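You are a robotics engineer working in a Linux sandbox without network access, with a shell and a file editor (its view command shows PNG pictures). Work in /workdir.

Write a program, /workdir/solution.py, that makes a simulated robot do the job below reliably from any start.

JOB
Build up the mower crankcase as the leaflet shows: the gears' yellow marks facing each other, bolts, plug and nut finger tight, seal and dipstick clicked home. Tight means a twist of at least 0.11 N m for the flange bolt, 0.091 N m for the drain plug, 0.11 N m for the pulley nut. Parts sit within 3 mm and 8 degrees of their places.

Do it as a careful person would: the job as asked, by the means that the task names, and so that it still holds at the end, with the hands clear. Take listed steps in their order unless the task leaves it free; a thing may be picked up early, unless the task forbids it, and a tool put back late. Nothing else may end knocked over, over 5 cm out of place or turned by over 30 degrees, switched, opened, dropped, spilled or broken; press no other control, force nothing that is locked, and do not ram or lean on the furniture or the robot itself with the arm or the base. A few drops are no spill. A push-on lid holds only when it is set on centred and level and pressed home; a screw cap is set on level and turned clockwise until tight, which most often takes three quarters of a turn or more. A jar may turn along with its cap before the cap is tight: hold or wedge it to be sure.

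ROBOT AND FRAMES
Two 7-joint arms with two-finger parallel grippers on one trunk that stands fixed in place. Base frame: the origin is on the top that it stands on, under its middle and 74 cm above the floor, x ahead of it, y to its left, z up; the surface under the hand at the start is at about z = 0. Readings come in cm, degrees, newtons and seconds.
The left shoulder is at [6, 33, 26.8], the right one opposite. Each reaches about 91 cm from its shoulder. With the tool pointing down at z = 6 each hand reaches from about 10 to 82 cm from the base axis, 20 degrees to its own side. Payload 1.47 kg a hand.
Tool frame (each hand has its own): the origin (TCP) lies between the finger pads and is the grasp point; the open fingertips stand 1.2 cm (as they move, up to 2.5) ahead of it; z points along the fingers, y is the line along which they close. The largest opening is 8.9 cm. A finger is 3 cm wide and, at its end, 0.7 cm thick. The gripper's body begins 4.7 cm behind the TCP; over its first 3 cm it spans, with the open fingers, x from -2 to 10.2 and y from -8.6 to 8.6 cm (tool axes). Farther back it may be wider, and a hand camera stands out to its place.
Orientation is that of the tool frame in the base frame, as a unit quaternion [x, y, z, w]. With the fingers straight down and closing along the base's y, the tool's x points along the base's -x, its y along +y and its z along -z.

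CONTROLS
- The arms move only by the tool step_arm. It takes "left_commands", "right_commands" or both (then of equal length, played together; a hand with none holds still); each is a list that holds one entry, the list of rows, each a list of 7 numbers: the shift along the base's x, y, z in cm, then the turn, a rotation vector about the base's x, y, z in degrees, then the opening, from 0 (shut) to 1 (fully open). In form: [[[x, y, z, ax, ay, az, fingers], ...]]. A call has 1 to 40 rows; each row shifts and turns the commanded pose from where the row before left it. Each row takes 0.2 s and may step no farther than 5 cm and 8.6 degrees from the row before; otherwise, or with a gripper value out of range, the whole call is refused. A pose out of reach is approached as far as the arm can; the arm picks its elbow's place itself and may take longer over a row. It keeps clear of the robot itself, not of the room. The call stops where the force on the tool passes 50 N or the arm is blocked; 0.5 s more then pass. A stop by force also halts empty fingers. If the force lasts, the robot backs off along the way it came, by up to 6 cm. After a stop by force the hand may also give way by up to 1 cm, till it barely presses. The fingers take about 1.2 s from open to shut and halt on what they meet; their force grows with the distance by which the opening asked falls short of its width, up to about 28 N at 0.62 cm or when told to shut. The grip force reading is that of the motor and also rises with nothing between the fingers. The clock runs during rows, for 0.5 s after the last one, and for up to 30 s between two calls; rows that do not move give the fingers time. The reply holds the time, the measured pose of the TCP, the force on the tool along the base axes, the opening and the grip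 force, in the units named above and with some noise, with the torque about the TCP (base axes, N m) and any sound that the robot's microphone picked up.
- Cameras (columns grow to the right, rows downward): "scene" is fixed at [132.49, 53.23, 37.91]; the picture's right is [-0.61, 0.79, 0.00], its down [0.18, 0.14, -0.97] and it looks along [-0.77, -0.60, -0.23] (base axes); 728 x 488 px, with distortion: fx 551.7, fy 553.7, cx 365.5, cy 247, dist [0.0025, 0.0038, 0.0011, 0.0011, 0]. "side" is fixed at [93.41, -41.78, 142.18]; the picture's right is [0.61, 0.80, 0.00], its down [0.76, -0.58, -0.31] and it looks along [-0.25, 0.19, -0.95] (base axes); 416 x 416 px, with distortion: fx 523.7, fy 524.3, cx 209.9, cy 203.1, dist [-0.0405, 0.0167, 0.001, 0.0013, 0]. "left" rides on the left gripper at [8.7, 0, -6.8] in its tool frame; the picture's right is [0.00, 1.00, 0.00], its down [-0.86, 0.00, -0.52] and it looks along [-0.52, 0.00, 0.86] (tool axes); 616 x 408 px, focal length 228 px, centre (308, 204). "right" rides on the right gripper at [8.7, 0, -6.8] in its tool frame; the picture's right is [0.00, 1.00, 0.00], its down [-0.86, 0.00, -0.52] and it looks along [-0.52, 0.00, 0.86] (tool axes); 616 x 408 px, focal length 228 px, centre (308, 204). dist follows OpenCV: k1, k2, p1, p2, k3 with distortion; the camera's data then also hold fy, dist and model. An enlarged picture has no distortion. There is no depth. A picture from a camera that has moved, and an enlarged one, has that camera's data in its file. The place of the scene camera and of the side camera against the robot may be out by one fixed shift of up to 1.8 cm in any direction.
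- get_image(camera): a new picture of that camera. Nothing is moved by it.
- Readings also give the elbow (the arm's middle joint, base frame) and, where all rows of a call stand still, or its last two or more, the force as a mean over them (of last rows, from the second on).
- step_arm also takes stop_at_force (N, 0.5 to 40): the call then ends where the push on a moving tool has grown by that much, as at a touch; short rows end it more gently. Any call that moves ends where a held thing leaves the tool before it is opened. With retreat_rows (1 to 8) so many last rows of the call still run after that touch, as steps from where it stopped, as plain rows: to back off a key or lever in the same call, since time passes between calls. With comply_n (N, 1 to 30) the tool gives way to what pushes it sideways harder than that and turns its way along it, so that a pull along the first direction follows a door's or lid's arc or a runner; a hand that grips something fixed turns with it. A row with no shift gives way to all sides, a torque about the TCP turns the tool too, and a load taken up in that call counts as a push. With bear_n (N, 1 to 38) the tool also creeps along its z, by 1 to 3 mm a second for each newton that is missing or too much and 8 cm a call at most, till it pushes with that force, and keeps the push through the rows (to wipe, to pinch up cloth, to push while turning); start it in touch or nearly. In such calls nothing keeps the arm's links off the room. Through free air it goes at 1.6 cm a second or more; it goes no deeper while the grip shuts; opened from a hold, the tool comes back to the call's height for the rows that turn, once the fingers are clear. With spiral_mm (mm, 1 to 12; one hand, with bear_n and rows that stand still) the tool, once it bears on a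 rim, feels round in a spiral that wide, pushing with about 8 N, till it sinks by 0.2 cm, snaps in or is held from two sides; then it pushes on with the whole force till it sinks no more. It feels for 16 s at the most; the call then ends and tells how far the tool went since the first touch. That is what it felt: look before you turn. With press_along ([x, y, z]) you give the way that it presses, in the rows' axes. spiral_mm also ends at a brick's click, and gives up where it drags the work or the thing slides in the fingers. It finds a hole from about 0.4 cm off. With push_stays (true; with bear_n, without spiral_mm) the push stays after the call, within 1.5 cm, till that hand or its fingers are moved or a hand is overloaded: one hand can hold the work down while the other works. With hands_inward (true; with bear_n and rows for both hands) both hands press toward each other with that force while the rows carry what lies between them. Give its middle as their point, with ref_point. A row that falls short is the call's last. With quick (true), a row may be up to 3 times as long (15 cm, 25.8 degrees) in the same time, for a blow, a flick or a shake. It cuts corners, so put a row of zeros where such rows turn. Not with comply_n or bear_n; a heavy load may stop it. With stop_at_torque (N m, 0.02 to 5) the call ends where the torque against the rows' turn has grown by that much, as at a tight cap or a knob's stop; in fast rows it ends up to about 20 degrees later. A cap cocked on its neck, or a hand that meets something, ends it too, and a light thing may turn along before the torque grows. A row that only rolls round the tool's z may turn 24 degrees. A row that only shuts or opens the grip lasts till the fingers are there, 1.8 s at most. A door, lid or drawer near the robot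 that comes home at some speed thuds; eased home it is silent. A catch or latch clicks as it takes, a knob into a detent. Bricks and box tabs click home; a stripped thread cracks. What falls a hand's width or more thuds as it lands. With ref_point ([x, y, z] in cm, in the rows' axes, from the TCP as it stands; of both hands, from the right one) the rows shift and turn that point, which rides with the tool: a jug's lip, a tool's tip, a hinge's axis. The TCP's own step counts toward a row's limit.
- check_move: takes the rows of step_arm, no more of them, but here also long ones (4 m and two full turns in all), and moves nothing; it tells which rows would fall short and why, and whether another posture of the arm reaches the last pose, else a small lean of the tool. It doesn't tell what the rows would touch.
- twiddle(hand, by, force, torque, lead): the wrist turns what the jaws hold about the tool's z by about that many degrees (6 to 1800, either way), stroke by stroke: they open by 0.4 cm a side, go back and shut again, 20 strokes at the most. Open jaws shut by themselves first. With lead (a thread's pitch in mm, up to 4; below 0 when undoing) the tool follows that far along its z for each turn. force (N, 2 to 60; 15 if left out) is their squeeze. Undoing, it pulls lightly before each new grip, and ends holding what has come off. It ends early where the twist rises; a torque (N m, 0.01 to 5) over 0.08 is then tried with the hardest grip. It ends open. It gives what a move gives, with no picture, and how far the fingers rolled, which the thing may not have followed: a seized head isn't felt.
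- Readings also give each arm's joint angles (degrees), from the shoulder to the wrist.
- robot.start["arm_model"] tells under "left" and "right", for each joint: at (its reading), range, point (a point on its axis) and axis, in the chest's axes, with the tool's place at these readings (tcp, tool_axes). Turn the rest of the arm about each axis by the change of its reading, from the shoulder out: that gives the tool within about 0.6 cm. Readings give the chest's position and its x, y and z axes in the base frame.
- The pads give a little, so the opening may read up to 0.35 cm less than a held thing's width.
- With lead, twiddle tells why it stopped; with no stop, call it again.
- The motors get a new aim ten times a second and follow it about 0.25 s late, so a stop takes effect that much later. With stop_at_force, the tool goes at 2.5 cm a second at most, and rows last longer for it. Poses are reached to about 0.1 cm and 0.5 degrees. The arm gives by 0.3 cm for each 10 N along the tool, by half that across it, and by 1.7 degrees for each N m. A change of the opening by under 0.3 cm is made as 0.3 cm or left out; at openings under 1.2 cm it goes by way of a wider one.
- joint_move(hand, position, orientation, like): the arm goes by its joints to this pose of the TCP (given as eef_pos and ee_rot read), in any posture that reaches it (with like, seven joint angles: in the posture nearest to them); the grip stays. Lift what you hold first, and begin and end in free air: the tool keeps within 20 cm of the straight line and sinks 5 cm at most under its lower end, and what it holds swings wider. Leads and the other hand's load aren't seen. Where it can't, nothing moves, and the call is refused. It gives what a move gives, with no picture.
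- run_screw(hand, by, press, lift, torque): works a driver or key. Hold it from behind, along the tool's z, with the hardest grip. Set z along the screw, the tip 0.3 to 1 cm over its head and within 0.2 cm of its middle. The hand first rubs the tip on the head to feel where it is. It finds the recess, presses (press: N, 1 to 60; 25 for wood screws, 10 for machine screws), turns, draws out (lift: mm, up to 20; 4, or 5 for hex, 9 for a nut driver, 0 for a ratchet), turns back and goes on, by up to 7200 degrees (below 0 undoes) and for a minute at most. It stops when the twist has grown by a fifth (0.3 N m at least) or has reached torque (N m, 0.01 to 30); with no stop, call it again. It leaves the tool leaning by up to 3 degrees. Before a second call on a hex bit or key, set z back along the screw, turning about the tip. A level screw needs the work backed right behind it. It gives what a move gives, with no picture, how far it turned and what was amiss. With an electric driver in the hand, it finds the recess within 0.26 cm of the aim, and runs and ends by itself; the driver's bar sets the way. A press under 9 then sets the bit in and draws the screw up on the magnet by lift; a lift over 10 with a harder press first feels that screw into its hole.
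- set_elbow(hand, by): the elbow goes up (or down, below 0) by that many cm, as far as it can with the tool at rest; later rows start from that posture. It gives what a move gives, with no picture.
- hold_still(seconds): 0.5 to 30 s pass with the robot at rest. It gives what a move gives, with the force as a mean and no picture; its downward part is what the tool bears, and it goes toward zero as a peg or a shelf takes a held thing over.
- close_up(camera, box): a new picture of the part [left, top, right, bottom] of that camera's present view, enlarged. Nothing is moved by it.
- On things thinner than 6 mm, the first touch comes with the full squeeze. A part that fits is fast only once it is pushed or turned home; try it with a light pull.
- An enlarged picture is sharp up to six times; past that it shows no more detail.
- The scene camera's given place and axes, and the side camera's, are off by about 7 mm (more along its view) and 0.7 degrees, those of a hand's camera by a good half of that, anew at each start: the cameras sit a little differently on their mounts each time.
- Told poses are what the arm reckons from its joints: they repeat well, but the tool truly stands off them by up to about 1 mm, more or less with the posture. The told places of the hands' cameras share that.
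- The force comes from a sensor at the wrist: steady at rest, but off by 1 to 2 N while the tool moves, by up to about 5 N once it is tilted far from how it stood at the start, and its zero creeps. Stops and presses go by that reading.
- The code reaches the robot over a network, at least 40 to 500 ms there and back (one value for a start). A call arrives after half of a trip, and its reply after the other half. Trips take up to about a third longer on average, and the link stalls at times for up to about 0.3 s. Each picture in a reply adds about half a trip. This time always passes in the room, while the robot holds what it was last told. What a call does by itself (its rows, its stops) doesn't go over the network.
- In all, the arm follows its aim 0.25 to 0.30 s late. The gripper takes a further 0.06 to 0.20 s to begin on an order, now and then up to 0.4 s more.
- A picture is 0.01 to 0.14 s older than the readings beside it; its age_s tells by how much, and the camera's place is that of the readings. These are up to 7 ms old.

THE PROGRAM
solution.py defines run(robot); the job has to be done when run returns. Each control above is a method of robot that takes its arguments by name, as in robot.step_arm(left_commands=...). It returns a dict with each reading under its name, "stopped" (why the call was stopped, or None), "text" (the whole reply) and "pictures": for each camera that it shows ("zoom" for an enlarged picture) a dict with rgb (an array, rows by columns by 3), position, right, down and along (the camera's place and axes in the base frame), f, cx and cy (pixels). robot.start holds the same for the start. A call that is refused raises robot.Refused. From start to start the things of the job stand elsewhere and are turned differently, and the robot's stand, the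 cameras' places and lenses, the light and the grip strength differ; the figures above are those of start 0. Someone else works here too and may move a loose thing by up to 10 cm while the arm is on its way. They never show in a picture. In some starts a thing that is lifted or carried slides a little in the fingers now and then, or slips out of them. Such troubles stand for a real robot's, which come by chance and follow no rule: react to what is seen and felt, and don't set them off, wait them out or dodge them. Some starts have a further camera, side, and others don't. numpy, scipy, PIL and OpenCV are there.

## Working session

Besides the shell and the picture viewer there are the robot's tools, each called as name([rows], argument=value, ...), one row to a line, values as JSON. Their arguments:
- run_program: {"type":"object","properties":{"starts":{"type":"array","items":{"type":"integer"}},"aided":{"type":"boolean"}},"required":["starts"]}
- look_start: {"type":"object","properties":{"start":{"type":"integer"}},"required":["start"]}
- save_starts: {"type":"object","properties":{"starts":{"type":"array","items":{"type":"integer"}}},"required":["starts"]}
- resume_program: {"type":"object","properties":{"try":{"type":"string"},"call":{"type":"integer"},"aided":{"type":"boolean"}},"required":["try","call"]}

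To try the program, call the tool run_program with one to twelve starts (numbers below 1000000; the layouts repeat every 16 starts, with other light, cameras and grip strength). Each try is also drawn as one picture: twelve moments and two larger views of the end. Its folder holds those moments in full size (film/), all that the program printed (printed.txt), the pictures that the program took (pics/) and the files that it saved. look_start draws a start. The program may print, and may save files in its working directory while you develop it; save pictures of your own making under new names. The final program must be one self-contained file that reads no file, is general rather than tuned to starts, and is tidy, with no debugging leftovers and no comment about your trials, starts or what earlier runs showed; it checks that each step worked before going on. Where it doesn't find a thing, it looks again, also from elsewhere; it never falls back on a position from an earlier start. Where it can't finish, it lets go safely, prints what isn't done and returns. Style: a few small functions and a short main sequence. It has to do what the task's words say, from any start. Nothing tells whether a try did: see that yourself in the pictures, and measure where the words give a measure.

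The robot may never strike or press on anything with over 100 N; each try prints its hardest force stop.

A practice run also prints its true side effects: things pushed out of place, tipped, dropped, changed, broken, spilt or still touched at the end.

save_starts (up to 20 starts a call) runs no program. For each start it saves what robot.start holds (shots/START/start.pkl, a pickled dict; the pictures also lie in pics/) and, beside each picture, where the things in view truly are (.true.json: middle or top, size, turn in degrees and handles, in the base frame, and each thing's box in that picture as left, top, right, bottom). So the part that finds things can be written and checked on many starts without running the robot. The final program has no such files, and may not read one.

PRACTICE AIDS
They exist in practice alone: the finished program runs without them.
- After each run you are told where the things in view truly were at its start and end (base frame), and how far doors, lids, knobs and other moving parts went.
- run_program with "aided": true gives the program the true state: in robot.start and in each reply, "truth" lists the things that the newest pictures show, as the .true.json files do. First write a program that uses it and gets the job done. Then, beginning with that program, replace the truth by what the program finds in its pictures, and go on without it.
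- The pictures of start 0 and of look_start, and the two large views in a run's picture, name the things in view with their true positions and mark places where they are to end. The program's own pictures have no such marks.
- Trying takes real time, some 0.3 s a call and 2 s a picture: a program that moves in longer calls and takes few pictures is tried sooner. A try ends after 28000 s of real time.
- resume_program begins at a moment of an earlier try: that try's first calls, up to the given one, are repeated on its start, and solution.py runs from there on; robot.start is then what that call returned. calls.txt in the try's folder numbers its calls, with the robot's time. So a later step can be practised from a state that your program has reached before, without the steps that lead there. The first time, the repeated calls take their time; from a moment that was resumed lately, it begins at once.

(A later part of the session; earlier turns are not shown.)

run_program(starts=[0,1,3,4,8,10,13,14])

```text
start 0: the program ran to its end; ended at 3318 s after 1594 calls; force stops 1, the hardest at 75 N; side effects: none; picture: runs/021_start0/film.png
truly, at the start (base frame, cm): crank gear middle [64.8, -40.5, 1.9], turned -107.0 degrees; camshaft middle [55.0, -35.6, 4.0], turned 12.0 degrees; governor gear middle [61.9, -23.5, 1.7], turned 67.0 degrees; governor spool middle [46.5, -50.9, 1.9], turned 157.0 degrees; thrust washer middle [54.5, -26.5, 2.0], turned 90.0 degrees; crank bearing middle [63.8, -49.0, 1.6], turned 28.0 degrees; dowel pin middle [60.6, -17.8, 2.2], turned -38.0 degrees; dowel pin middle [66.4, -29.0, 1.2], turned -76.0 degrees; case gasket middle [41.5, -37.5, 2.1], turned 90.0 degrees; sump cover middle [42.9, 28.9,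 2.6], turned -85.0 degrees; drive pulley middle [42.5, 10.8, 2.0], turned -102.0 degrees; pulley washer middle [54.5, 23.0, 2.1], turned 90.0 degrees; flange bolt middle [66.0, -7.2, 1.3], turned 35.0 degrees; flange bolt middle [63.5, -0.2, 1.7], turned 92.0 degrees; flange bolt middle [50.4, 4.9, 1.7], turned 30.0 degrees; flange bolt middle [58.5, 8.6, 1.7], turned -57.0 degrees
truly, at the end (base frame, cm): crank gear middle [49.5, -11.9, 8.5], turned 89.0 degrees; camshaft middle [49.6, -6.5, 7.9], turned 90.0 degrees; governor gear middle [49.5, -15.5, 8.3], turned -90.0 degrees; governor spool middle [49.5, -15.5, 9.9], turned 81.0 degrees; thrust washer middle [49.5, -11.9, 9.5], turned 150.0 degrees; crank bearing middle [49.6, -11.8, 10.2], turned 118.0 degrees; dowel pin middle [43.5, -14.0, 9.8], turned -72.0 degrees; dowel pin middle [55.6, -6.0, 9.8], turned -31.0 degrees; case gasket middle [49.6, -10.0, 9.6], turned 90.0 degrees; sump cover middle [49.6, -10.0, 11.2], turned 90.0 degrees; drive pulley middle [49.5, -11.9, 14.5], turned 88.0 degrees; pulley washer middle [49.6, -11.8, 15.6], turned 53.0 degrees; flange bolt middle [54.6, -18.5, 10.6], turned -29.0 degrees; flange bolt middle [54.7, -1.6, 10.6], turned -9.0 degrees; flange bolt middle [51.0, 3.4, 1.7], turned -19.0 degrees; flange bolt middle [44.5, -1.6, 10.6], turned -41.0 degrees
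bad [7, 11] last 19

start 1: the program ran to its end; ended at 2554 s after 1508 calls; force stops 0; side effects: en cover is still touched; picture: runs/021_start1/film.png
truly, at the start (base frame, cm): crank gear middle [63.2, -25.5, 1.9], turned 104.0 degrees; camshaft middle [59.0, -15.0, 4.2], turned 90.0 degrees; governor gear middle [63.2, -6.7, 1.7], turned -109.0 degrees; governor spool middle [46.0, -29.5, 1.9], turned 19.0 degrees; thrust washer middle [54.5, -6.5, 2.0], turned 90.0 degrees; crank bearing middle [55.0, -30.8, 1.6], turned -136.0 degrees; dowel pin middle [67.8, 4.1, 0.5], turned 95.0 degrees; dowel pin middle [62.3, 6.0, 2.2], turned 90.0 degrees; case gasket middle [41.5, -17.5, 2.1], turned 90.0 degrees; sump cover middle [41.5, 37.4, 2.6], turned 90.0 degrees; drive pulley middle [51.8, 53.2, 1.6], turned 85.0 degrees; pulley washer middle [54.5, 43.0, 2.1], turned 90.0 degrees; flange bolt middle [65.8, 15.8, 1.3], turned -5.0 degrees; flange bolt middle [34.6, 21.1, 1.7], turned -111.0 degrees; flange bolt middle [38.1, 24.7, 1.7], turned 171.0 degrees; flange bolt middle [65.8, 22.1, 1.2], turned -23.0 degrees
truly, at the end (base frame, cm): crank gear middle [49.6, 8.1, 8.5], turned 90.0 degrees; camshaft middle [49.6, 13.5, 7.9], turned 90.0 degrees; governor gear middle [49.6, 4.5, 8.3], turned 134.0 degrees; governor spool middle [49.6, 4.5, 9.9], turned -71.0 degrees; thrust washer middle [49.6, 8.2, 9.5], turned 153.0 degrees; crank bearing middle [49.6, 8.1, 12.3], turned -46.0 degrees; dowel pin middle [55.7, 13.9, 9.9], turned -51.0 degrees; dowel pin middle [43.6, 5.9, 9.8], turned 90.0 degrees; case gasket middle [49.7, 9.9, 9.6], turned 90.0 degrees; sump cover middle [43.8, 49.9, 27.2], turned 94.0 degrees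; drive pulley middle [51.8, 53.2, 1.5], turned 85.0 degrees; pulley washer middle [54.6, 43.0, 2.1], turned 90.0 degrees; flange bolt middle [65.8, 15.7, 1.3], turned -16.0 degrees; flange bolt middle [34.7, 21.1, 1.7], turned -111.0 degrees; flange bolt middle [38.2, 24.7, 1.7], turned 171.0 degrees; flange bolt middle [66.2, 22.2, 1.1], turned -30.0 degrees
bad [5, 6, 7, 9] last 9

start 3: the program ran to its end; ended at 2318 s after 1122 calls; force stops 0; side effects: none; picture: runs/021_start3/film.png
truly, at the start (base frame, cm): crank gear middle [64.3, -28.3, 1.9], turned -18.0 degrees; camshaft middle [59.0, -20.0, 4.2], turned 90.0 degrees; governor gear middle [63.5, -10.6, 1.7], turned -121.0 degrees; governor spool middle [60.7, -35.7, 1.9], turned -154.0 degrees; thrust washer middle [54.5, -11.5, 2.0], turned 90.0 degrees; crank bearing middle [54.0, -28.5, 1.6], turned 90.0 degrees; dowel pin middle [66.2, -5.5, 1.2], turned 22.0 degrees; dowel pin middle [66.8, 15.1, 0.5], turned 77.0 degrees; case gasket middle [41.5, -22.5, 2.1], turned 90.0 degrees; sump cover middle [41.5, 32.3, 2.6], turned 90.0 degrees; drive pulley middle [60.0, 45.1, 2.0], turned 168.0 degrees; pulley washer middle [54.5, 38.0, 2.1], turned 90.0 degrees; flange bolt middle [34.9, 14.8, 1.7], turned 123.0 degrees; flange bolt middle [61.1, 10.3, 1.7], turned -25.0 degrees; flange bolt middle [57.3, 20.1, 1.7], turned 10.0 degrees; flange bolt middle [62.3, 23.5, 3.1], turned 90.0 degrees
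truly, at the end (base frame, cm): crank gear middle [49.6, 3.2, 8.5], turned 89.0 degrees; camshaft middle [49.6, 8.5, 7.9], turned 89.0 degrees; governor gear middle [49.6, -0.5, 8.3], turned 135.0 degrees; governor spool middle [49.6, -0.5, 9.9], turned 138.0 degrees; thrust washer middle [49.6, 3.2, 9.5], turned 149.0 degrees; crank bearing middle [49.6, 3.1, 10.2], turned 149.0 degrees; dowel pin middle [55.6, 9.0, 9.9], turned 58.0 degrees; dowel pin middle [43.5, 1.0, 10.0], turned -140.0 degrees; case gasket middle [49.6, 5.0, 9.6], turned 90.0 degrees; sump cover middle [49.6, 5.0, 11.2], turned 90.0 degrees; drive pulley middle [49.6, 3.2, 14.5], turned 91.0 degrees; pulley washer middle [49.6, 3.2, 15.6], turned 59.0 degrees; flange bolt middle [35.0, 14.8, 1.7], turned 123.0 degrees; flange bolt middle [61.1, 10.3, 1.7], turned -25.0 degrees; flange bolt middle [44.5, -3.4, 10.6], turned 32.0 degrees; flange bolt middle [54.7, 13.5, 10.6], turned -124.0 degrees
bad [12, 13] last 19

start 4: the program ran to its end; ended at 2891 s after 1309 calls; force stops 2, the hardest at 50 N; side effects: none; picture: runs/021_start4/film.png
truly, at the start (base frame, cm): crank gear middle [62.0, -29.5, 1.9], turned 90.0 degrees; camshaft middle [62.2, -20.9, 4.0], turned -21.0 degrees; governor gear middle [62.0, -11.5, 1.7], turned 90.0 degrees; governor spool middle [51.9, -20.6, 1.9], turned 135.0 degrees; thrust washer middle [54.5, -11.5, 2.0], turned 90.0 degrees; crank bearing middle [54.0, -28.5, 1.6], turned 90.0 degrees; dowel pin middle [66.7, -6.6, 0.5], turned -90.0 degrees; dowel pin middle [62.3, 1.0, 2.2], turned 90.0 degrees; case gasket middle [41.5, -22.5, 2.1], turned 90.0 degrees; sump cover middle [38.3, 37.3, 2.6], turned 97.0 degrees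; drive pulley middle [55.3, 30.0, 2.0], turned 90.0 degrees; pulley washer middle [54.5, 38.0, 2.1], turned 90.0 degrees; flange bolt middle [65.8, 7.4, 1.3], turned -21.0 degrees; flange bolt middle [63.5, 3.7, 1.7], turned -104.0 degrees; flange bolt middle [37.1, 20.3, 1.7], turned -108.0 degrees; flange bolt middle [62.3, 23.5, 3.1], turned 90.0 degrees
truly, at the end (base frame, cm): crank gear middle [49.6, 3.1, 8.5], turned 89.0 degrees; camshaft middle [49.6, 8.6, 7.9], turned 90.0 degrees; governor gear middle [49.6, -0.5, 8.3], turned -23.0 degrees; governor spool middle [49.6, -0.5, 9.9], turned 72.0 degrees; thrust washer middle [49.6, 3.1, 9.5], turned 148.0 degrees; crank bearing middle [49.6, 3.1, 10.2], turned 148.0 degrees; dowel pin middle [55.6, 9.0, 10.0], turned 141.0 degrees; dowel pin middle [43.5, 1.0, 9.9], turned 31.0 degrees; case gasket middle [49.5, 5.0, 9.6], turned 90.0 degrees; sump cover middle [49.5, 5.0, 11.2], turned 90.0 degrees; drive pulley middle [49.5, 3.2, 14.5], turned 92.0 degrees; pulley washer middle [49.6, 3.2, 15.6], turned 59.0 degrees; flange bolt middle [44.5, 13.5, 10.6], turned 20.0 degrees; flange bolt middle [44.5, -3.4, 10.6], turned 38.0 degrees; flange bolt middle [54.7, -3.5, 10.6], turned -51.0 degrees; flange bolt middle [54.7, 13.4, 10.6], turned -130.0 degrees
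bad [] last 19

start 8: the program ran to its end; ended at 3142 s after 1423 calls; force stops 1, the hardest at 50 N; side effects: none; picture: runs/021_start8/film.png
truly, at the start (base frame, cm): crank gear middle [62.6, -38.7, 1.9], turned 30.0 degrees; camshaft middle [59.0, -25.0, 4.2], turned 90.0 degrees; governor gear middle [62.0, -16.5, 1.7], turned 90.0 degrees; governor spool middle [52.4, -28.4, 1.9], turned -11.0 degrees; thrust washer middle [54.5, -16.5, 2.0], turned 90.0 degrees; crank bearing middle [54.0, -33.5, 1.6], turned 90.0 degrees; dowel pin middle [64.8, -8.9, 2.2], turned -167.0 degrees; dowel pin middle [66.8, -4.3, 0.5], turned -89.0 degrees; case gasket middle [41.5, -27.5, 2.1], turned 90.0 degrees; sump cover middle [33.8, 32.9, 2.6], turned 165.0 degrees; drive pulley middle [54.7, 22.3, 2.0], turned -80.0 degrees; pulley washer middle [54.5, 33.0, 2.1], turned 90.0 degrees; flange bolt middle [59.9, -3.1, 1.7], turned 118.0 degrees; flange bolt middle [64.2, 14.9, 1.7], turned -24.0 degrees; flange bolt middle [45.9, 13.2, 1.7], turned -112.0 degrees; flange bolt middle [62.3, 18.5, 3.1], turned 90.0 degrees
truly, at the end (base frame, cm): crank gear middle [49.6, -1.8, 8.5], turned 89.0 degrees; camshaft middle [49.6, 3.6, 7.9], turned 90.0 degrees; governor gear middle [49.6, -5.4, 8.3], turned -22.0 degrees; governor spool middle [49.6, -5.4, 9.9], turned -71.0 degrees; thrust washer middle [49.6, -1.8, 9.5], turned 180.0 degrees; crank bearing middle [49.7, -1.8, 10.2], turned 105.0 degrees; dowel pin middle [55.7, 4.0, 9.8], turned -163.0 degrees; dowel pin middle [43.5, -3.9, 9.8], turned 61.0 degrees; case gasket middle [49.6, 0.0, 9.6], turned 90.0 degrees; sump cover middle [49.6, 0.0, 11.2], turned 90.0 degrees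; drive pulley middle [49.6, -1.8, 14.5], turned 90.0 degrees; pulley washer middle [49.6, -1.8, 15.6], turned 63.0 degrees; flange bolt middle [60.0, -3.1, 1.7], turned 118.0 degrees; flange bolt middle [65.1, 14.1, 1.7], turned -21.0 degrees; flange bolt middle [44.5, -8.4, 10.6], turned -60.0 degrees; flange bolt middle [54.7, 8.5, 10.6], turned -129.0 degrees
bad [12, 13] last 19

start 10: the program ran to its end; ended at 2726 s after 1176 calls; force stops 1, the hardest at 55 N; side effects: none; picture: runs/021_start10/film.png
truly, at the start (base frame, cm): crank gear middle [63.4, -26.3, 1.9], turned 77.0 degrees; camshaft middle [59.0, -15.0, 4.2], turned 90.0 degrees; governor gear middle [62.0, -6.5, 1.7], turned 90.0 degrees; governor spool middle [59.3, -21.3, 1.9], turned 168.0 degrees; thrust washer middle [54.5, -6.5, 2.0], turned 90.0 degrees; crank bearing middle [54.0, -23.5, 1.6], turned 90.0 degrees; dowel pin middle [64.2, 1.2, 2.2], turned 80.0 degrees; dowel pin middle [66.1, -6.1, 1.2], turned -167.0 degrees; case gasket middle [41.5, -17.5, 2.1], turned 90.0 degrees; sump cover middle [41.5, 37.4, 2.6], turned 90.0 degrees; drive pulley middle [64.7, 46.3, 2.0], turned -103.0 degrees; pulley washer middle [54.5, 43.0, 2.1], turned 90.0 degrees; flange bolt middle [47.7, 24.0, 1.7], turned 23.0 degrees; flange bolt middle [63.2, 7.9, 1.7], turned 113.0 degrees; flange bolt middle [58.9, 27.3, 1.7], turned 29.0 degrees; flange bolt middle [66.7, 26.3, 0.7], turned 12.0 degrees
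truly, at the end (base frame, cm): crank gear middle [49.6, 8.2, 8.5], turned 92.0 degrees; camshaft middle [49.6, 13.6, 7.9], turned 90.0 degrees; governor gear middle [49.6, 4.5, 8.3], turned -23.0 degrees; governor spool middle [49.6, 4.5, 9.9], turned 78.0 degrees; thrust washer middle [49.6, 8.1, 9.5], turned 151.0 degrees; crank bearing middle [49.5, 8.1, 10.2], turned 148.0 degrees; dowel pin middle [43.5, 6.0, 10.0], turned -139.0 degrees; case gasket middle [49.5, 10.0, 9.6], turned 90.0 degrees; sump cover middle [49.5, 10.0, 11.2], turned 90.0 degrees; drive pulley middle [49.6, 8.2, 14.5], turned 90.0 degrees; pulley washer middle [49.5, 8.2, 15.6], turned 60.0 degrees; flange bolt middle [54.6, 1.5, 10.6], turned 14.0 degrees; flange bolt middle [44.4, 18.5, 10.6], turned -36.0 degrees; flange bolt middle [54.6, 18.4, 10.6], turned 167.0 degrees; flange bolt middle [44.4, 1.6, 10.6], turned 44.0 degrees; oil seal middle [49.5, 8.1, 12.7], turned 11.0 degrees
bad [] last 19

start 13: the program ran to its end; ended at 2482 s after 1314 calls; force stops 0; side effects: none; picture: runs/021_start13/film.png
truly, at the start (base frame, cm): crank gear middle [54.4, -35.0, 1.9], turned -47.0 degrees; camshaft middle [64.3, -20.2, 4.0], turned -70.0 degrees; governor gear middle [62.0, -11.5, 1.7], turned 90.0 degrees; governor spool middle [54.8, -17.6, 1.9], turned 93.0 degrees; thrust washer middle [54.5, -11.5, 2.0], turned 90.0 degrees; crank bearing middle [63.5, -29.3, 1.6], turned 145.0 degrees; dowel pin middle [60.4, -37.3, 0.5], turned 165.0 degrees; dowel pin middle [66.4, 13.4, 1.2], turned -20.0 degrees; case gasket middle [41.5, -22.5, 2.1], turned 90.0 degrees; sump cover middle [41.5, 32.3, 2.6], turned 90.0 degrees; drive pulley middle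 [55.3, 30.0, 2.0], turned 90.0 degrees; pulley washer middle [54.5, 38.0, 2.1], turned 90.0 degrees; flange bolt middle [42.6, 19.3, 1.7], turned 88.0 degrees; flange bolt middle [60.0, 12.0, 1.7], turned 78.0 degrees; flange bolt middle [58.6, 19.9, 1.7], turned 57.0 degrees; flange bolt middle [62.3, 23.5, 3.1], turned 90.0 degrees
truly, at the end (base frame, cm): crank gear middle [49.6, 3.2, 8.5], turned 89.0 degrees; camshaft middle [49.5, 8.6, 7.9], turned 90.0 degrees; governor gear middle [49.6, -0.5, 8.3], turned -23.0 degrees; governor spool middle [49.5, -0.5, 9.9], turned 31.0 degrees; thrust washer middle [49.6, 3.1, 9.5], turned 179.0 degrees; crank bearing middle [49.6, 3.1, 10.2], turned -155.0 degrees; dowel pin middle [43.5, 1.0, 9.8], turned -167.0 degrees; dowel pin middle [55.6, 9.0, 9.9], turned -22.0 degrees; case gasket middle [49.6, 5.0, 9.6], turned 90.0 degrees; sump cover middle [49.6, 5.0, 11.2], turned 90.0 degrees; drive pulley middle [49.6, 3.1, 14.5], turned 90.0 degrees; pulley washer middle [49.5, 3.1, 15.6], turned 61.0 degrees; flange bolt middle [42.7, 19.3, 1.7], turned 88.0 degrees; flange bolt middle [60.1, 13.0, 1.7], turned 47.0 degrees; flange bolt middle [44.5, -3.5, 10.6], turned 41.0 degrees; flange bolt middle [54.6, 13.4, 10.6], turned -128.0 degrees
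bad [12, 13] last 19

start 14: the program ran to its end; ended at 3624 s after 1839 calls; force stops 12, the hardest at 65 N; side effects: none; picture: runs/021_start14/film.png
truly, at the start (base frame, cm): crank gear middle [61.0, -46.5, 1.9], turned 159.0 degrees; camshaft middle [59.0, -35.0, 4.2], turned 90.0 degrees; governor gear middle [62.0, -26.5, 1.7], turned 90.0 degrees; governor spool middle [52.2, -47.8, 1.9], turned 180.0 degrees; thrust washer middle [54.5, -26.5, 2.0], turned 90.0 degrees; crank bearing middle [54.0, -43.5, 1.6], turned 90.0 degrees; dowel pin middle [66.7, -15.5, 0.5], turned -88.0 degrees; dowel pin middle [59.5, -20.0, 2.2], turned -76.0 degrees; case gasket middle [41.5, -37.5, 2.1], turned 90.0 degrees; sump cover middle [41.5, 17.4, 2.6], turned 90.0 degrees; drive pulley middle [58.4, 32.3, 1.7], turned 41.0 degrees; pulley washer middle [54.5, 23.0, 2.1], turned 90.0 degrees; flange bolt middle [60.7, 1.1, 1.7], turned 93.0 degrees; flange bolt middle [59.5, -11.1, 1.7], turned 101.0 degrees; flange bolt middle [64.1, 5.3, 1.7], turned 85.0 degrees; flange bolt middle [67.6, -3.1, 0.7], turned -4.0 degrees
truly, at the end (base frame, cm): crank gear middle [49.6, -11.8, 8.5], turned 89.0 degrees; camshaft middle [49.6, -6.4, 7.9], turned 90.0 degrees; governor gear middle [49.6, -15.4, 8.3], turned -1.0 degrees; governor spool middle [49.5, -15.5, 9.9], turned 30.0 degrees; thrust washer middle [49.5, -11.8, 9.5], turned 118.0 degrees; crank bearing middle [49.6, -11.8, 10.2], turned 148.0 degrees; dowel pin middle [55.6, -6.0, 9.7], turned 96.0 degrees; dowel pin middle [43.5, -13.9, 9.8], turned -78.0 degrees; case gasket middle [49.5, -10.0, 9.6], turned 90.0 degrees; sump cover middle [49.5, -10.0, 11.2],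 turned 90.0 degrees; drive pulley middle [49.6, -11.8, 14.5], turned 94.0 degrees; pulley washer middle [47.1, 6.9, 1.2], turned 105.0 degrees; flange bolt middle [54.7, -1.5, 10.6], turned -9.0 degrees; flange bolt middle [44.5, -18.4, 10.6], turned -11.0 degrees; flange bolt middle [54.7, -18.4, 10.6], turned -148.0 degrees; flange bolt middle [44.5, -1.5, 10.6], turned 66.0 degrees
bad [7, 12, 18] last 19
```

```bash
cd /workdir; cp -r src /tmp/src_021; for s in 0 1 3 4 8 10 13 14; do echo "== $s"; grep -E "^STEP|^FAIL|^GAVE| PRESS |LAY DOWN" runs/021_start$s/out.txt | sed 's/; trying again//; s/ call [0-9]* t / /' | uniq -c | sed 's/^ *1 //; s/^ *//' | tr '\n' '|' | sed 's/STEP/\n/g' | grep -E "FAIL|GAVE|PRESS|LAY" | cut -c1-420; done
```

```text
== 0
 3 governor spool 334.8|FAIL the governor spool slipped out of the fingers|LAY DOWN governor spool|
 5 bearing 545.8|PRESS 15|PRESS 40|
 6 dowel 649.2|FAIL the dowel is not seen in the fingers|LAY DOWN dowel|PRESS 15|PRESS 40|
 7 dowel 811.7|FAIL the dowel lies badly in the fingers|LAY DOWN dowel|FAIL the dowel lies badly in the fingers|LAY DOWN dowel|FAIL the dowel slipped out of the fingers|3 FAIL the fingers met something on the way to the dowel|LAY DOWN dowel|FAIL the dowel lies badly in the fingers|LAY DOWN dowel|FAIL the right arm stopped: stopped in row 2 (right hand): the force on the tool passed its limit at 75 N (the readings are
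 10 bolt 1477.6|LAY DOWN bolt|FAIL the fingers met something on the way to the bolt|LAY DOWN bolt|
 11 bolt 1796.1|10 FAIL the fingers met something on the way to the bolt|GAVE UP the bolt could not be built in|
 12 bolt 2116.8|5 FAIL the fingers met something on the way to the bolt|
 13 bolt 2431.7|LAY DOWN bolt|
 14 seal 2691.0|PRESS 40|FAIL the right arm stopped: stopped in row 4 (right hand): the held thing left the tool; the commanded pose is now the measured one|
 15 dipstick 2770.2|PRESS 40|
== 1
 0 crank gear 80.4|FAIL the crank gear is not where it was seen|
 2 governor gear 302.4|FAIL the governor gear slipped out of the fingers|
 3 governor spool 433.8|FAIL the fingers have no room at the governor spool|
 5 bearing 587.2|FAIL the bearing is not seen in the fingers|LAY DOWN bearing|FAIL the bearing is not seen in the fingers|LAY DOWN bearing|FAIL the bearing is not seen in the fingers|LAY DOWN bearing|FAIL the bearing slipped out of the fingers|6 FAIL the bearing is nowhere to be seen|GAVE UP the bearing could not be built in|
 6 dowel 1573.8|PRESS 15|9  PRESS 40|GAVE UP the dowel could not be built in|
 7 dowel 1806.7|FAIL the dowel is not where it was seen|FAIL the dowel slipped out of the fingers|FAIL the dowel lies badly in the fingers|LAY DOWN dowel|PRESS 15|6  PRESS 40|GAVE UP the dowel could not be built in|
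 9 cover 2359.1|FAIL the cover does not go in|LAY DOWN cover|FAIL there is no room to lay the cover down|LAY DOWN cover|FAIL there is no room to lay the cover down|LAY DOWN cover|FAIL there is no room to lay the cover down|LAY DOWN cover|FAIL there is no room to lay the cover down|LAY DOWN cover|FAIL there is no room to lay the cover down|LAY DOWN cover|FAIL there is no room to lay the cover down|LAY DOWN cover|FAIL 
== 3
 5 bearing 373.6|PRESS 15|PRESS 40|FAIL the left arm stopped: stopped in row 3 (left hand): the held thing left the tool; the commanded pose is now the measured one|
 6 dowel 497.2|PRESS 15|4  PRESS 40|
 7 dowel 701.5|PRESS 15|
 8 gasket 793.8|FAIL the right arm stopped: stopped in row 13 (right hand): the held thing left the tool; the commanded pose is now the measured one|PRESS 15|PRESS 40|
 12 bolt 1424.7|10 FAIL the fingers have no room at the bolt|GAVE UP the bolt could not be built in|
 13 bolt 1553.6|10 FAIL the fingers have no room at the bolt|GAVE UP the bolt could not be built in|
 14 seal 1668.7|2  PRESS 40|FAIL the left arm stopped: stopped in row 4 (left hand): the held thing left the tool; the commanded pose is now the measured one|
 15 dipstick 1758.6|PRESS 40|
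 19 nut 2071.9|LAY DOWN nut|
== 4
 3 governor spool 280.2|FAIL the governor spool is not where it was seen|
 5 bearing 457.1|PRESS 15|PRESS 40|
 6 dowel 575.5|FAIL the left arm stopped: stopped in row 2 (left hand): the force on the tool passed its limit at 50 N (the readings are from after the stop); the commanded pose is now the measured one|FAIL the dowel lies badly in the fingers|LAY DOWN dowel|FAIL the dowel lies badly in the fingers|LAY DOWN dowel|FAIL the dowel lies badly in the fingers|LAY DOWN dowel|PRESS 15|2  PRESS 40|
 8 gasket 1002.5|FAIL the fingers missed the gasket|PRESS 15|
 11 bolt 1399.3|LAY DOWN bolt|
 12 bolt 1657.2|LAY DOWN bolt|
 13 bolt 1914.8|LAY DOWN bolt|
 14 seal 2186.2|2  PRESS 40|
 15 dipstick 2269.9|FAIL the dipstick slipped out of the fingers|PRESS 40|
== 8
 5 bearing 406.1|FAIL the bearing is not seen in the fingers|LAY DOWN bearing|FAIL the bearing is not seen in the fingers|LAY DOWN bearing|FAIL the bearing is not seen in the fingers|LAY DOWN bearing|FAIL the bearing is not seen in the fingers|LAY DOWN bearing|FAIL the bearing is not seen in the fingers|LAY DOWN bearing|FAIL the bearing is not seen in the fingers|LAY DOWN bearing|FAIL the bearing is not seen in the f
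 6 dowel 1142.8|FAIL the dowel lies badly in the fingers|LAY DOWN dowel|PRESS 15|PRESS 40|
 7 dowel 1417.9|PRESS 15|PRESS 40|
 11 bolt 1847.7|LAY DOWN bolt|
 12 bolt 2107.6|FAIL the fingers closed to 1.81 cm on the bolt|FAIL the left arm stopped: stopped in row 2 (left hand): the force on the tool passed its limit at 50 N (the readings are from after the stop); the commanded pose is now the measured one|8 FAIL the fingers have no room at the bolt|GAVE UP the bolt could not be built in|
 13 bolt 2270.2|10 FAIL the fingers have no room at the bolt|GAVE UP the bolt could not be built in|
 14 seal 2416.2|PRESS 40|
 15 dipstick 2496.4|FAIL the fingers closed to 1.73 cm on the dipstick|LAY DOWN dipstick|2  PRESS 40|
== 10
 3 governor spool 289.6|FAIL the fingers have no room at the governor spool|
 5 bearing 411.8|PRESS 15|PRESS 40|
 7 dowel 598.9|FAIL the left arm stopped: stopped in row 2 (left hand): the force on the tool passed its limit at 55 N (the readings are from after the stop); the commanded pose is now the measured one|
 8 gasket 692.4|PRESS 15|
 10 bolt 864.0|LAY DOWN bolt|FAIL the bolt slipped out of the fingers|LAY DOWN bolt|
 11 bolt 1144.6|LAY DOWN bolt|
 13 bolt 1644.4|LAY DOWN bolt|
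 14 seal 1961.6|FAIL the seal lies badly in the fingers|LAY DOWN seal|FAIL the seal lies badly in the fingers|LAY DOWN seal|PRESS 40|
 15 dipstick 2179.6|LAY DOWN dipstick|PRESS 40|
== 13
 5 bearing 390.4|PRESS 15|PRESS 40|
 6 dowel 511.6|FAIL the dowel lies badly in the fingers|LAY DOWN dowel|PRESS 15|2  PRESS 40|
 12 bolt 1317.6|2 FAIL the fingers have no room at the bolt|FAIL the fingers closed to 2.12 cm on the bolt|4 FAIL the bolt is not where it was seen|3 FAIL the fingers met something on the way to the bolt|GAVE UP the bolt could not be built in|
 13 bolt 1521.0|10 FAIL the bolt is not where it was seen|GAVE UP the bolt could not be built in|
 14 seal 1722.7|2  PRESS 40|FAIL the left arm stopped: stopped in row 4 (left hand): the held thing left the tool; the commanded pose is now the measured one|
 15 dipstick 1806.3|LAY DOWN dipstick|PRESS 40|
 19 nut 2123.8|LAY DOWN nut|FAIL the nut is not where it was seen|LAY DOWN nut|
== 14
 5 bearing 365.1|PRESS 15|PRESS 40|
 6 dowel 467.8|PRESS 15|6  PRESS 40|
 7 dowel 654.2|FAIL the left arm stopped: stopped (left hand): the arm was blocked (upper arm on something outside); the commanded pose is now the measured one|LAY DOWN dowel|4 FAIL the fingers met something on the way to the dowel|PRESS 15|FAIL the right arm stopped: stopped in row 3 (right hand): the force on the tool passed its limit at 50 N (the readings are from after the stop); the commanded pose is now the mea
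 8 gasket 957.1|PRESS 15|
 10 bolt 1188.8|FAIL the fingers have no room at the bolt|5 FAIL the fingers met something on the way to the bolt|LAY DOWN bolt|
 11 bolt 1589.7|LAY DOWN bolt|
 12 bolt 1826.1|LAY DOWN bolt|FAIL the right arm stopped: stopped in row 3 (right hand): the force on the tool passed its limit at 59 N (the readings are from after the stop); the commanded pose is now the measured one|FAIL the right arm stopped: stopped in row 3 (right hand): the force on the tool passed its limit at 55 N (the readings are from after the stop); the commanded pose is now the measured one|FAIL the rig
 13 bolt 2126.7|FAIL the bolt is nowhere to be seen|
 14 seal 2901.0|PRESS 40|FAIL the right arm stopped: stopped in row 4 (right hand): the held thing left the tool; the commanded pose is now the measured one|
 15 dipstick 2992.1|LAY DOWN dipstick|PRESS 40|
 18 pulley washer 3292.7|FAIL the pulley washer lies badly in the fingers|LAY DOWN pulley washer|9 FAIL the fingers have no room at the pulley washer|GAVE UP the pulley washer could not be built in|
```

View /workdir/runs/021_start4/film.png

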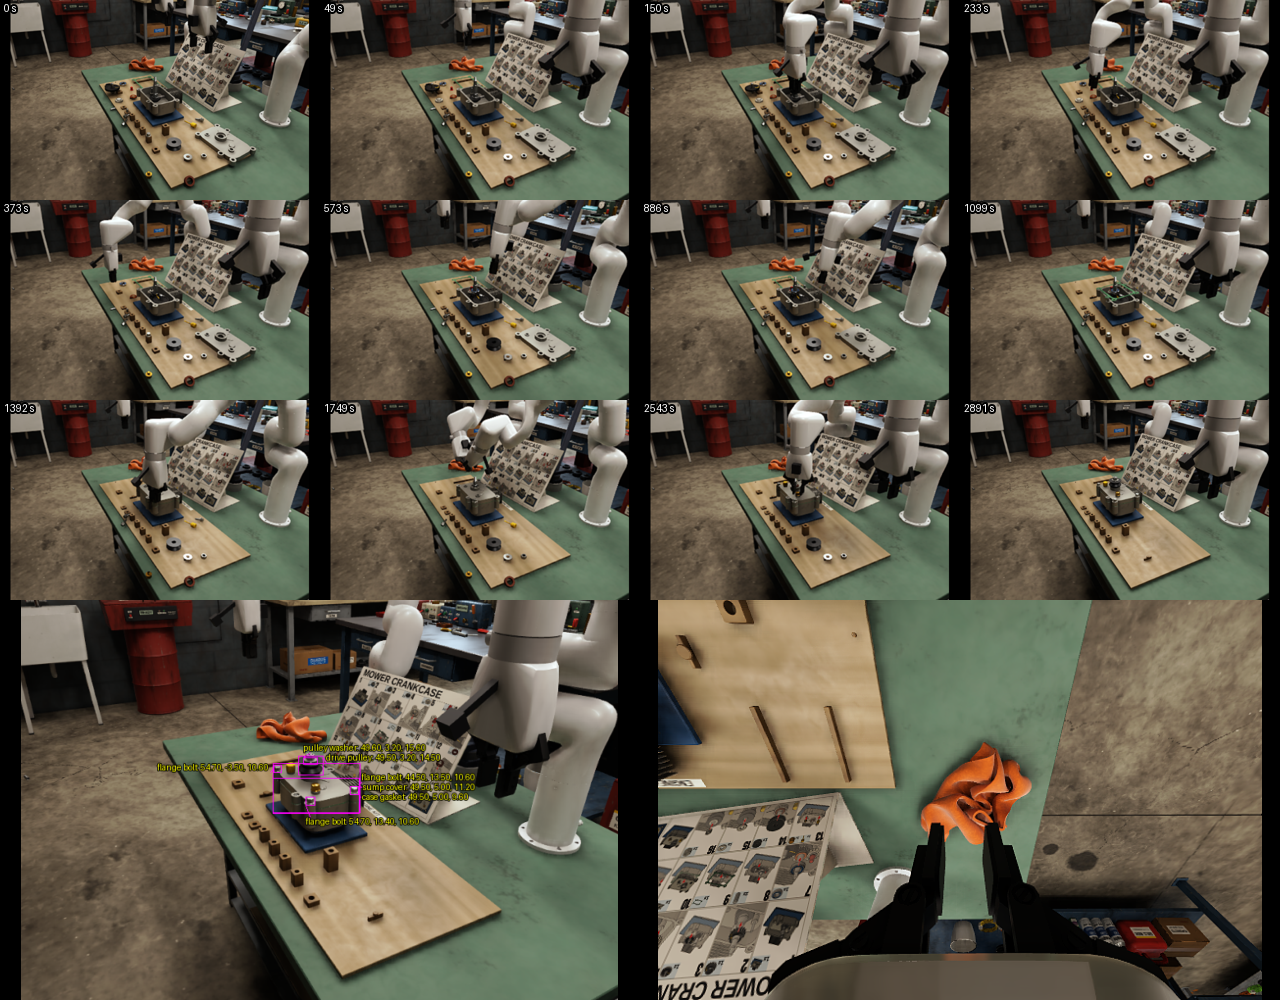

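```bash
cd /workdir; for s in 0 1 3 4 8 10 13 14; do stat -c '%y' runs/021_start$s/film.png runs/021_start$s/out.txt | cut -c12-19 | tr '\n' ' '; du -sh runs/021_start$s | cut -f1; done; stat -c %y solution.py; df -h /workdir | tail -1; ls runs/021_start4; python3 dev/log.py 021_start4 5 6 -f -w200 | cut -c1-200 | head -90
```

```text
00:00:00 18:20:43 239M
00:00:00 16:43:27 270M
00:00:00 17:32:48 164M
00:00:00 18:21:19 223M
00:00:00 18:01:34 178M
00:00:00 18:24:57 174M
00:00:00 17:48:43 173M
00:00:00 18:40:06 273M
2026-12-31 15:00:23.615444101 +0000
/dev/vda        252G  4.9G   77G   6% /
calls.txt
film
film.png
out.txt
pics
printed.txt
solution.py
views.pkl
STEP 5 bearing call 280 t 457.1
 inspect bearing [53.98 -28.67 1.36 7.18 36. -0.4] -> ('bearing', ([54.01, -28.57, 1.04, 0.07, -0.62, 0.22]), (0.45))
 pick bearing right tool [54.01 -28.57 4.03 179.93 179.38 0.22] in part [0. 0. 2.99 180. 180. -0.] width 4.00 opening 5.40 cost 0.00 j [5. 20. 0. 126. 0. 34. 5.]
 fit bearing v76 confirm s=0.74 d=[-0.03 0. -0.02 -0.1 -0.02 0.01] -> [53.97 -28.56 1.02 0.11 65.55 0.23]
 fit bearing v77 measure s=0.81 d=[-0.05 -0.05 0.04 0.01 -0.39 0.01] -> [53.9 -28.55 4.99 0.45 12.67 0.22]
 fit bearing v78 measure s=0.81 d=[0. -0. 0. 0.15 -0.03 -0.08] -> [49.55 3.14 18.1 0.19 29. 59.93]
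 fit case v79 sight s=0.88 d=[-0.02 0.02 0.02 0. 0. 0.01] -> [49.53 4.96 0.02 0. 0. -0.04]
 LOWER from [49.49 3.07 13.68 0.34 126.42 59.93] to 9.63
 #306 t=497 r [22] {'stop_at_force': 5} feel<sink p=[49.52 3.17 16.28] f=[0.4 0.2 0.5] g=4.0 row 5 (right): TOUCH
 #307 t=509 r [3] {'bear_n': 8, 'spiral_mm': 3, } lower<lower p=[49.6 3.18 15.78] f=[-0.1 0.5 0.1] g=4.0 the right tool went since the first touch: [0.07, 0.02, -0.51] row 3 (right): it sank and bears
 #308 t=510 r [17]  feel<sink p=[49.6 3.18 15.78] f=[0.2 0.3 0.6] g=4.0 row 3 (right): TOUCH
 fit bearing v80 measure s=0.33 d=[-0.11 -0.11 0.5 3.1 -2.66 0.45] -> [49.64 3.52 9.17 3.83 9.86 60.57]
 LOWERED True [49.64 3.52 9.17 3.83 9.86 60.57]
 fit bearing v81 examine s=0.41 d=[0.15 -0.08 -0.25 -0.62 0.4 -0.11] -> [49.64 3.04 9.38 0.73 57.2 -0.12]
 EXAMINE bearing (([0.03, -0.06, 2.79, 5.66, 60.59, 0.04]), (0.68), np.False_)
 PRESS 15
 #328 t=544 l [24] {'stop_at_force': 15} feel<sink p=[49.52 3.04 16.09] f=[0.3 0.2 0.8] g=2.29 row 10 (left): TOUCH
 PRESSED True
 fit bearing v83 examine s=0.37 d=[0.16 -0.08 -0.19 -1.81 1.63 0.13] -> [49.66 3.04 9.44 2.43 48. 0.09]
 EXAMINE bearing (([0.08, -0.05, 2.74, 0.23, -37.82, 0.15]), (0.65), np.False_)
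 PRESS 40
 #342 t=566 l [26] {'stop_at_force': 40} feel<sink p=[49.63 3.03 13.36] f=[-0.8 1.1 1.2] g=2.29 stops so far: 1, the hardest at 50 N row 26 (left): the force on the tool passed its limit at 50 N (the 
 #343 t=568 l [5] go<go p=[49.59 2.99 20.61] f=[-0.1 0.2 0.] g=2.29 stops so far: 1, the hardest at 50 N
 PRESSED True
 fit bearing v85 examine s=0.64 d=[0.06 -0.06 0.02 0.39 0.74 0.] -> [49.56 3.07 9.65 0.84 -27.78 -0.01]
 EXAMINE bearing (([0.06, -0.06, 0.02, 0.84, -27.77, 0.01]), (0.64), np.True_)
STEP 6 dowel call 350 t 575.5
 #357 t=587 l [2] go<go p=[57.09 14.24 12.06] f=[-0.1 0.3 1.] g=2.29 stops so far: 2, the hardest at 50 N row 2 (left): the force on the tool passed its limit at 50 N (the readings are from after the 
FAIL the left arm stopped: row 2 (left): the force on the tool passed its limit at 50 N (the readings are from after the stop); the commanded pose is now the measured one; trying again
 #358 t=589 l [6] recover<install p=[57.07 14.26 16.] f=[0. 0.2 -0.1] g=2.29 stops so far: 2, the hardest at 50 N
 inspect bolt? [62.55 1.05 0. 0. 0. 0.] -> ('dowel', ([62.3 , 0.93, 1.03, 0.3 , 176.25, -0.02]), (0.69))
 pick dowel right tool [62.28 0.93 5.01 179.7 -3.75 29.98] in part [0. 0. 3.99 180. -150. 30.] width 1.00 opening 2.40 cost 0.00 j [31. 48. 0. 76. -0. 56. 1.]
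 #365 t=604 r [1] grip<approach p=[43.97 -48.04 30.04] f=[0.3 0.2 0.1] g=2.45 stops so far: 2, the hardest at 50 N
 fit dowel v90 confirm s=0.67 d=[0.03 0.02 -0.01 0.05 0.05 -0.] -> [62.33 0.95 1.02 0.25 -173.53 -0.02]
 #371 t=615 r [9]  feel<reach_for p=[62.34 0.97 5.01] f=[0.5 0.2 0.3] g=2.45 stops so far: 2, the hardest at 50 N
 #372 t=617 r [1] grip<close_on p=[62.37 0.94 4.98] f=[0.5 0.2 0.3] g=0.99 stops so far: 2, the hardest at 50 N
 #373 t=619 r [7] go<go p=[62.31 0.95 9.02] f=[0.2 0. 0.] g=0.99 stops so far: 2, the hardest at 50 N
 fit dowel v91 measure s=0.81 d=[0.03 0.02 -0.06 0.4 0.12 -0.08] -> [62.31 0.96 5.11 0.47 -109.98 0.06]
 fit dowel v92 measure s=0.77 d=[0.01 0. 0.16 -0.07 0.16 0.02] -> [43.54 0.96 10.19 0.32 -162.91 -0.1]
 fit case v93 sight s=0.82 d=[0.02 -0.02 0.01 0. 0. -0.11] -> [49.57 4.93 0.01 0. 0. -0.16]
 #380 t=627 r [3]  feel<line_up p=[43.53 1. 13.84] f=[0.4 0.1 0.] g=0.99 stops so far: 2, the hardest at 50 N
 LOWER from [43.52 0.97 9.78 0.22 99.25 -0.1] to 8.3
 #381 t=629 r [10] {'stop_at_force': 5} feel<sink p=[43.57 1.03 13.4] f=[0.9 0.7 0.5] g=0.99 stops so far: 2, the hardest at 50 N row 5 (right): TOUCH
 #382 t=646 r [3] {'bear_n': 8, 'spiral_mm': 3, } lower<lower p=[43.69 1.12 12.76] f=[0.1 -9. 10.2] g=0.99 the right tool went since the first touch: [0.14, 0.1, -0.62] stops so far: 2, the hardest at
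 #383 t=648 r [4]  feel<sink p=[43.69 1.16 12.72] f=[0.6 0.2 0.] g=0.99 stops so far: 2, the hardest at 50 N row 4 (right): TOUCH
 #384 t=650 r [6] {'stop_at_force': 20} feel<sink p=[43.72 1.15 12.72] f=[-6.3 -6.3 17.] g=0.99 stops so far: 2, the hardest at 50 N
 #385 t=652 r [9] {'stop_at_force': 38} feel<sink p=[43.97 1.25 12.03] f=[-8.4 -10.3 31.1] g=0.99 stops so far: 2, the hardest at 50 N
 fit dowel v94 measure s=0.32 d=[0.11 0.08 0.09 -3.98 2.6 1.12] -> [44.1 1.24 7.88 4.77 155.63 -1.6]
 LOWERED False [44.24 1.35 9.02 13.25 -156.67 -1.91]
 #387 t=654 r [4] go<go p=[43.99 1.27 12.04] f=[8.1 5. -6.2] g=0.99 stops so far: 2, the hardest at 50 N
 fit dowel v95 measure s=0.46 d=[-0.02 0.02 0.01 -0.86 0.33 0.83] -> [44.25 1.33 9.03 13.56 -162.37 -2.65]
FAIL the dowel lies badly in the fingers; trying again
 #389 t=657 r [6] recover<install p=[43.69 1.15 16.25] f=[0.3 0.2 -0.1] g=0.99 stops so far: 2, the hardest at 50 N
 LAY DOWN dowel
 #392 t=664 r [10]  feel<lay_down p=[54.55 -17.06 4.2] f=[-0.3 -1. 0.8] g=0.99 stops so far: 2, the hardest at 50 N row 10 (right): TOUCH
 #393 t=665 r [1] grip<release p=[54.56 -17.06 4.19] f=[0.1 -0.8 0.1] g=2.48 stops so far: 2, the hardest at 50 N
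 #394 t=667 r [4] go<go p=[54.54 -17.04 9.16] f=[0.1 -0.8 -0.2] g=2.48 stops so far: 2, the hardest at 50 N
 inspect dowel? [53.75 -17.11 1.07 6.86 19.29 -31.06] -> ('dowel', ([53.29, -17.04, 1.02, 0.11, -98.42, -30.99]), (0.76))
 pick dowel right tool [53.29 -17.05 5. 179.89 81.58 14.01] in part [0. 0. 3.99 180. -135. 45.] width 1.00 opening 2.40 cost 0.00 j [19. 21. 0. 122. 0. 37. 4.]
 #401 t=679 r [1] grip<approach p=[53.92 -17.1 9.03] f=[0.4 0.1 0.2] g=2.48 stops so far: 2, the hardest at 50 N
 fit dowel v98 confirm s=0.77 d=[-0.02 -0. -0.02 -0.07 -0.13 -0.] -> [53.27 -17.04 1. 0.15 -164.5 -30.99]
 #405 t=684 r [9]  feel<reach_for p=[53.25 -17.05 4.92] f=[0.4 0.1 0.3] g=2.48 stops so far: 2, the hardest at 50 N
 #406 t=686 r [1] grip<close_on p=[53.26 -17.05 4.93] f=[0.4 0.2 0.4] g=0.99 stops so far: 2, the hardest at 50 N
 #407 t=688 r [6] go<go p=[53.24 -17.05 8.92] f=[0.2 0.1 0.] g=0.99 stops so far: 2, the hardest at 50 N
 fit dowel v99 measure s=0.79 d=[0. 0.01 0.01 -0.49 0.48 -0.] -> [53.25 -17.06 4.98 0.8 156.45 -30.99]
 fit dowel v100 measure s=0.77 d=[0.02 0. -0.02 -0.19 -0.16 0.01] -> [43.54 0.98 10.44 0.25 136.43 -0.21]
 fit case v101 sight s=0.76 d=[0.02 -0.01 0.01 0. 0. -0.05] -> [49.57 4.94 0.01 0. 0. -0.1]
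 #414 t=694 r [2]  feel<line_up p=[43.51 0.88 14.02] f=[0.4 0.2 0.2] g=0.99 stops so far: 2, the hardest at 50 N
 #415 t=695 r [2]  feel<line_up p=[43.57 0.96 13.59] f=[0.1 0.3 0.1] g=0.99 stops so far: 2, the hardest at 50 N
 LOWER from [43.55 0.97 9.67 0.25 136.77 -0.06] to 8.3
 #416 t=697 r [9] {'stop_at_force': 5} feel<sink p=[43.58 1. 13.26] f=[-0.2 0. 0.5] g=0.99 stops so far: 2, the hardest at 50 N row 5 (right): TOUCH
 #417 t=714 r [3] {'bear_n': 8, 'spiral_mm': 3, } lower<lower p=[43.52 1.01 12.72] f=[5.2 0. 4.1] g=0.99 the right tool went since the first touch: [-0.05, 0.03, -0.54] stops so far: 2, the hardest at
 #418 t=716 r [5]  feel<sink p=[43.52 1.01 12.72] f=[0.2 0.1 0.5] g=0.99 stops so far: 2, the hardest at 50 N row 3 (right): TOUCH
 #419 t=718 r [7] {'stop_at_force': 20} feel<sink p=[43.66 1.09 12.58] f=[-4.3 -4.8 16.8] g=0.99 stops so far: 2, the hardest at 50 N
 #420 t=720 r [9] {'stop_at_force': 38} feel<sink p=[43.78 1.25 12.04] f=[-9.4 -6.8 32.8] g=0.99 stops so far: 2, the hardest at 50 N
 fit dowel v102 measure s=0.45 d=[-0.09 0. -0.03 -2.31 -0.41 -0.31] -> [43.78 1.2 8.15 3.3 142.7 0.39]
 LOWERED False [43.64 1.08 9.02 6.59 51.12 -0.22]
 #422 t=722 r [4] go<go p=[43.79 1.24 12.06] f=[6.1 5.5 -2.9] g=0.99 stops so far: 2, the hardest at 50 N
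 fit dowel v103 measure s=0.64 d=[0.06 -0.02 -0.05 0.58 0.36 0.36] -> [43.67 1.15 9.09 5.93 42.14 -0.49]
FAIL the dowel lies badly in the fingers; trying again
 #424 t=725 r [6] recover<install p=[43.6 1.01 16.08] f=[0.4 0.3 0.] g=0.99 stops so far: 2, the hardest at 50 N
 LAY DOWN dowel
 #427 t=731 r [10]  feel<lay_down p=[59.59 -12.03 4.3] f=[0.1 0.1 1.2] g=0.99 stops so far: 2, the hardest at 50 N row 10 (right): TOUCH
 #428 t=732 r [1] grip<release p=[59.59 -12.03 4.29] f=[0.4 0.3 0.6] g=2.48 stops so far: 2, the hardest at 50 N
 #429 t=734 r [4] go<go p=[59.57 -12.05 9.29] f=[0.6 0.2 0.3] g=2.48 stops so far: 2, the hardest at 50 N
 inspect dowel? [59.34 -12.06 1.07 6.71 0.75 -45.84] -> ('dowel', ([59.38, -12.03, 1.03, 1.33, 13.85, -45.64]), (0.75))
 pick dowel right tool [59.47 -12.01 5.02 178.67 -166.15 29.37] in part [0. 0. 3.99 180. -105. 75.] width 1.00 opening 2.40 cost 0.00 j [21. 34. 0. 101. 0. 47. -8.]
 #436 t=746 r [1] grip<approach p=[59.52 -12.06 9.03] f=[0.1 0.3 0.3] g=2.48 stops so far: 2, the hardest at 50 N
 fit dowel v106 confirm s=0.80 d=[0.04 -0.04 -0.01 0.04 -1.01 0.04] -> [59.41 -12.07 1.03 0.39 44.75 -45.59]
 #440 t=751 r [9]  feel<reach_for p=[59.47 -12.07 5.06] f=[0.3 0.2 0.3] g=2.48 stops so far: 2, the hardest at 50 N
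```

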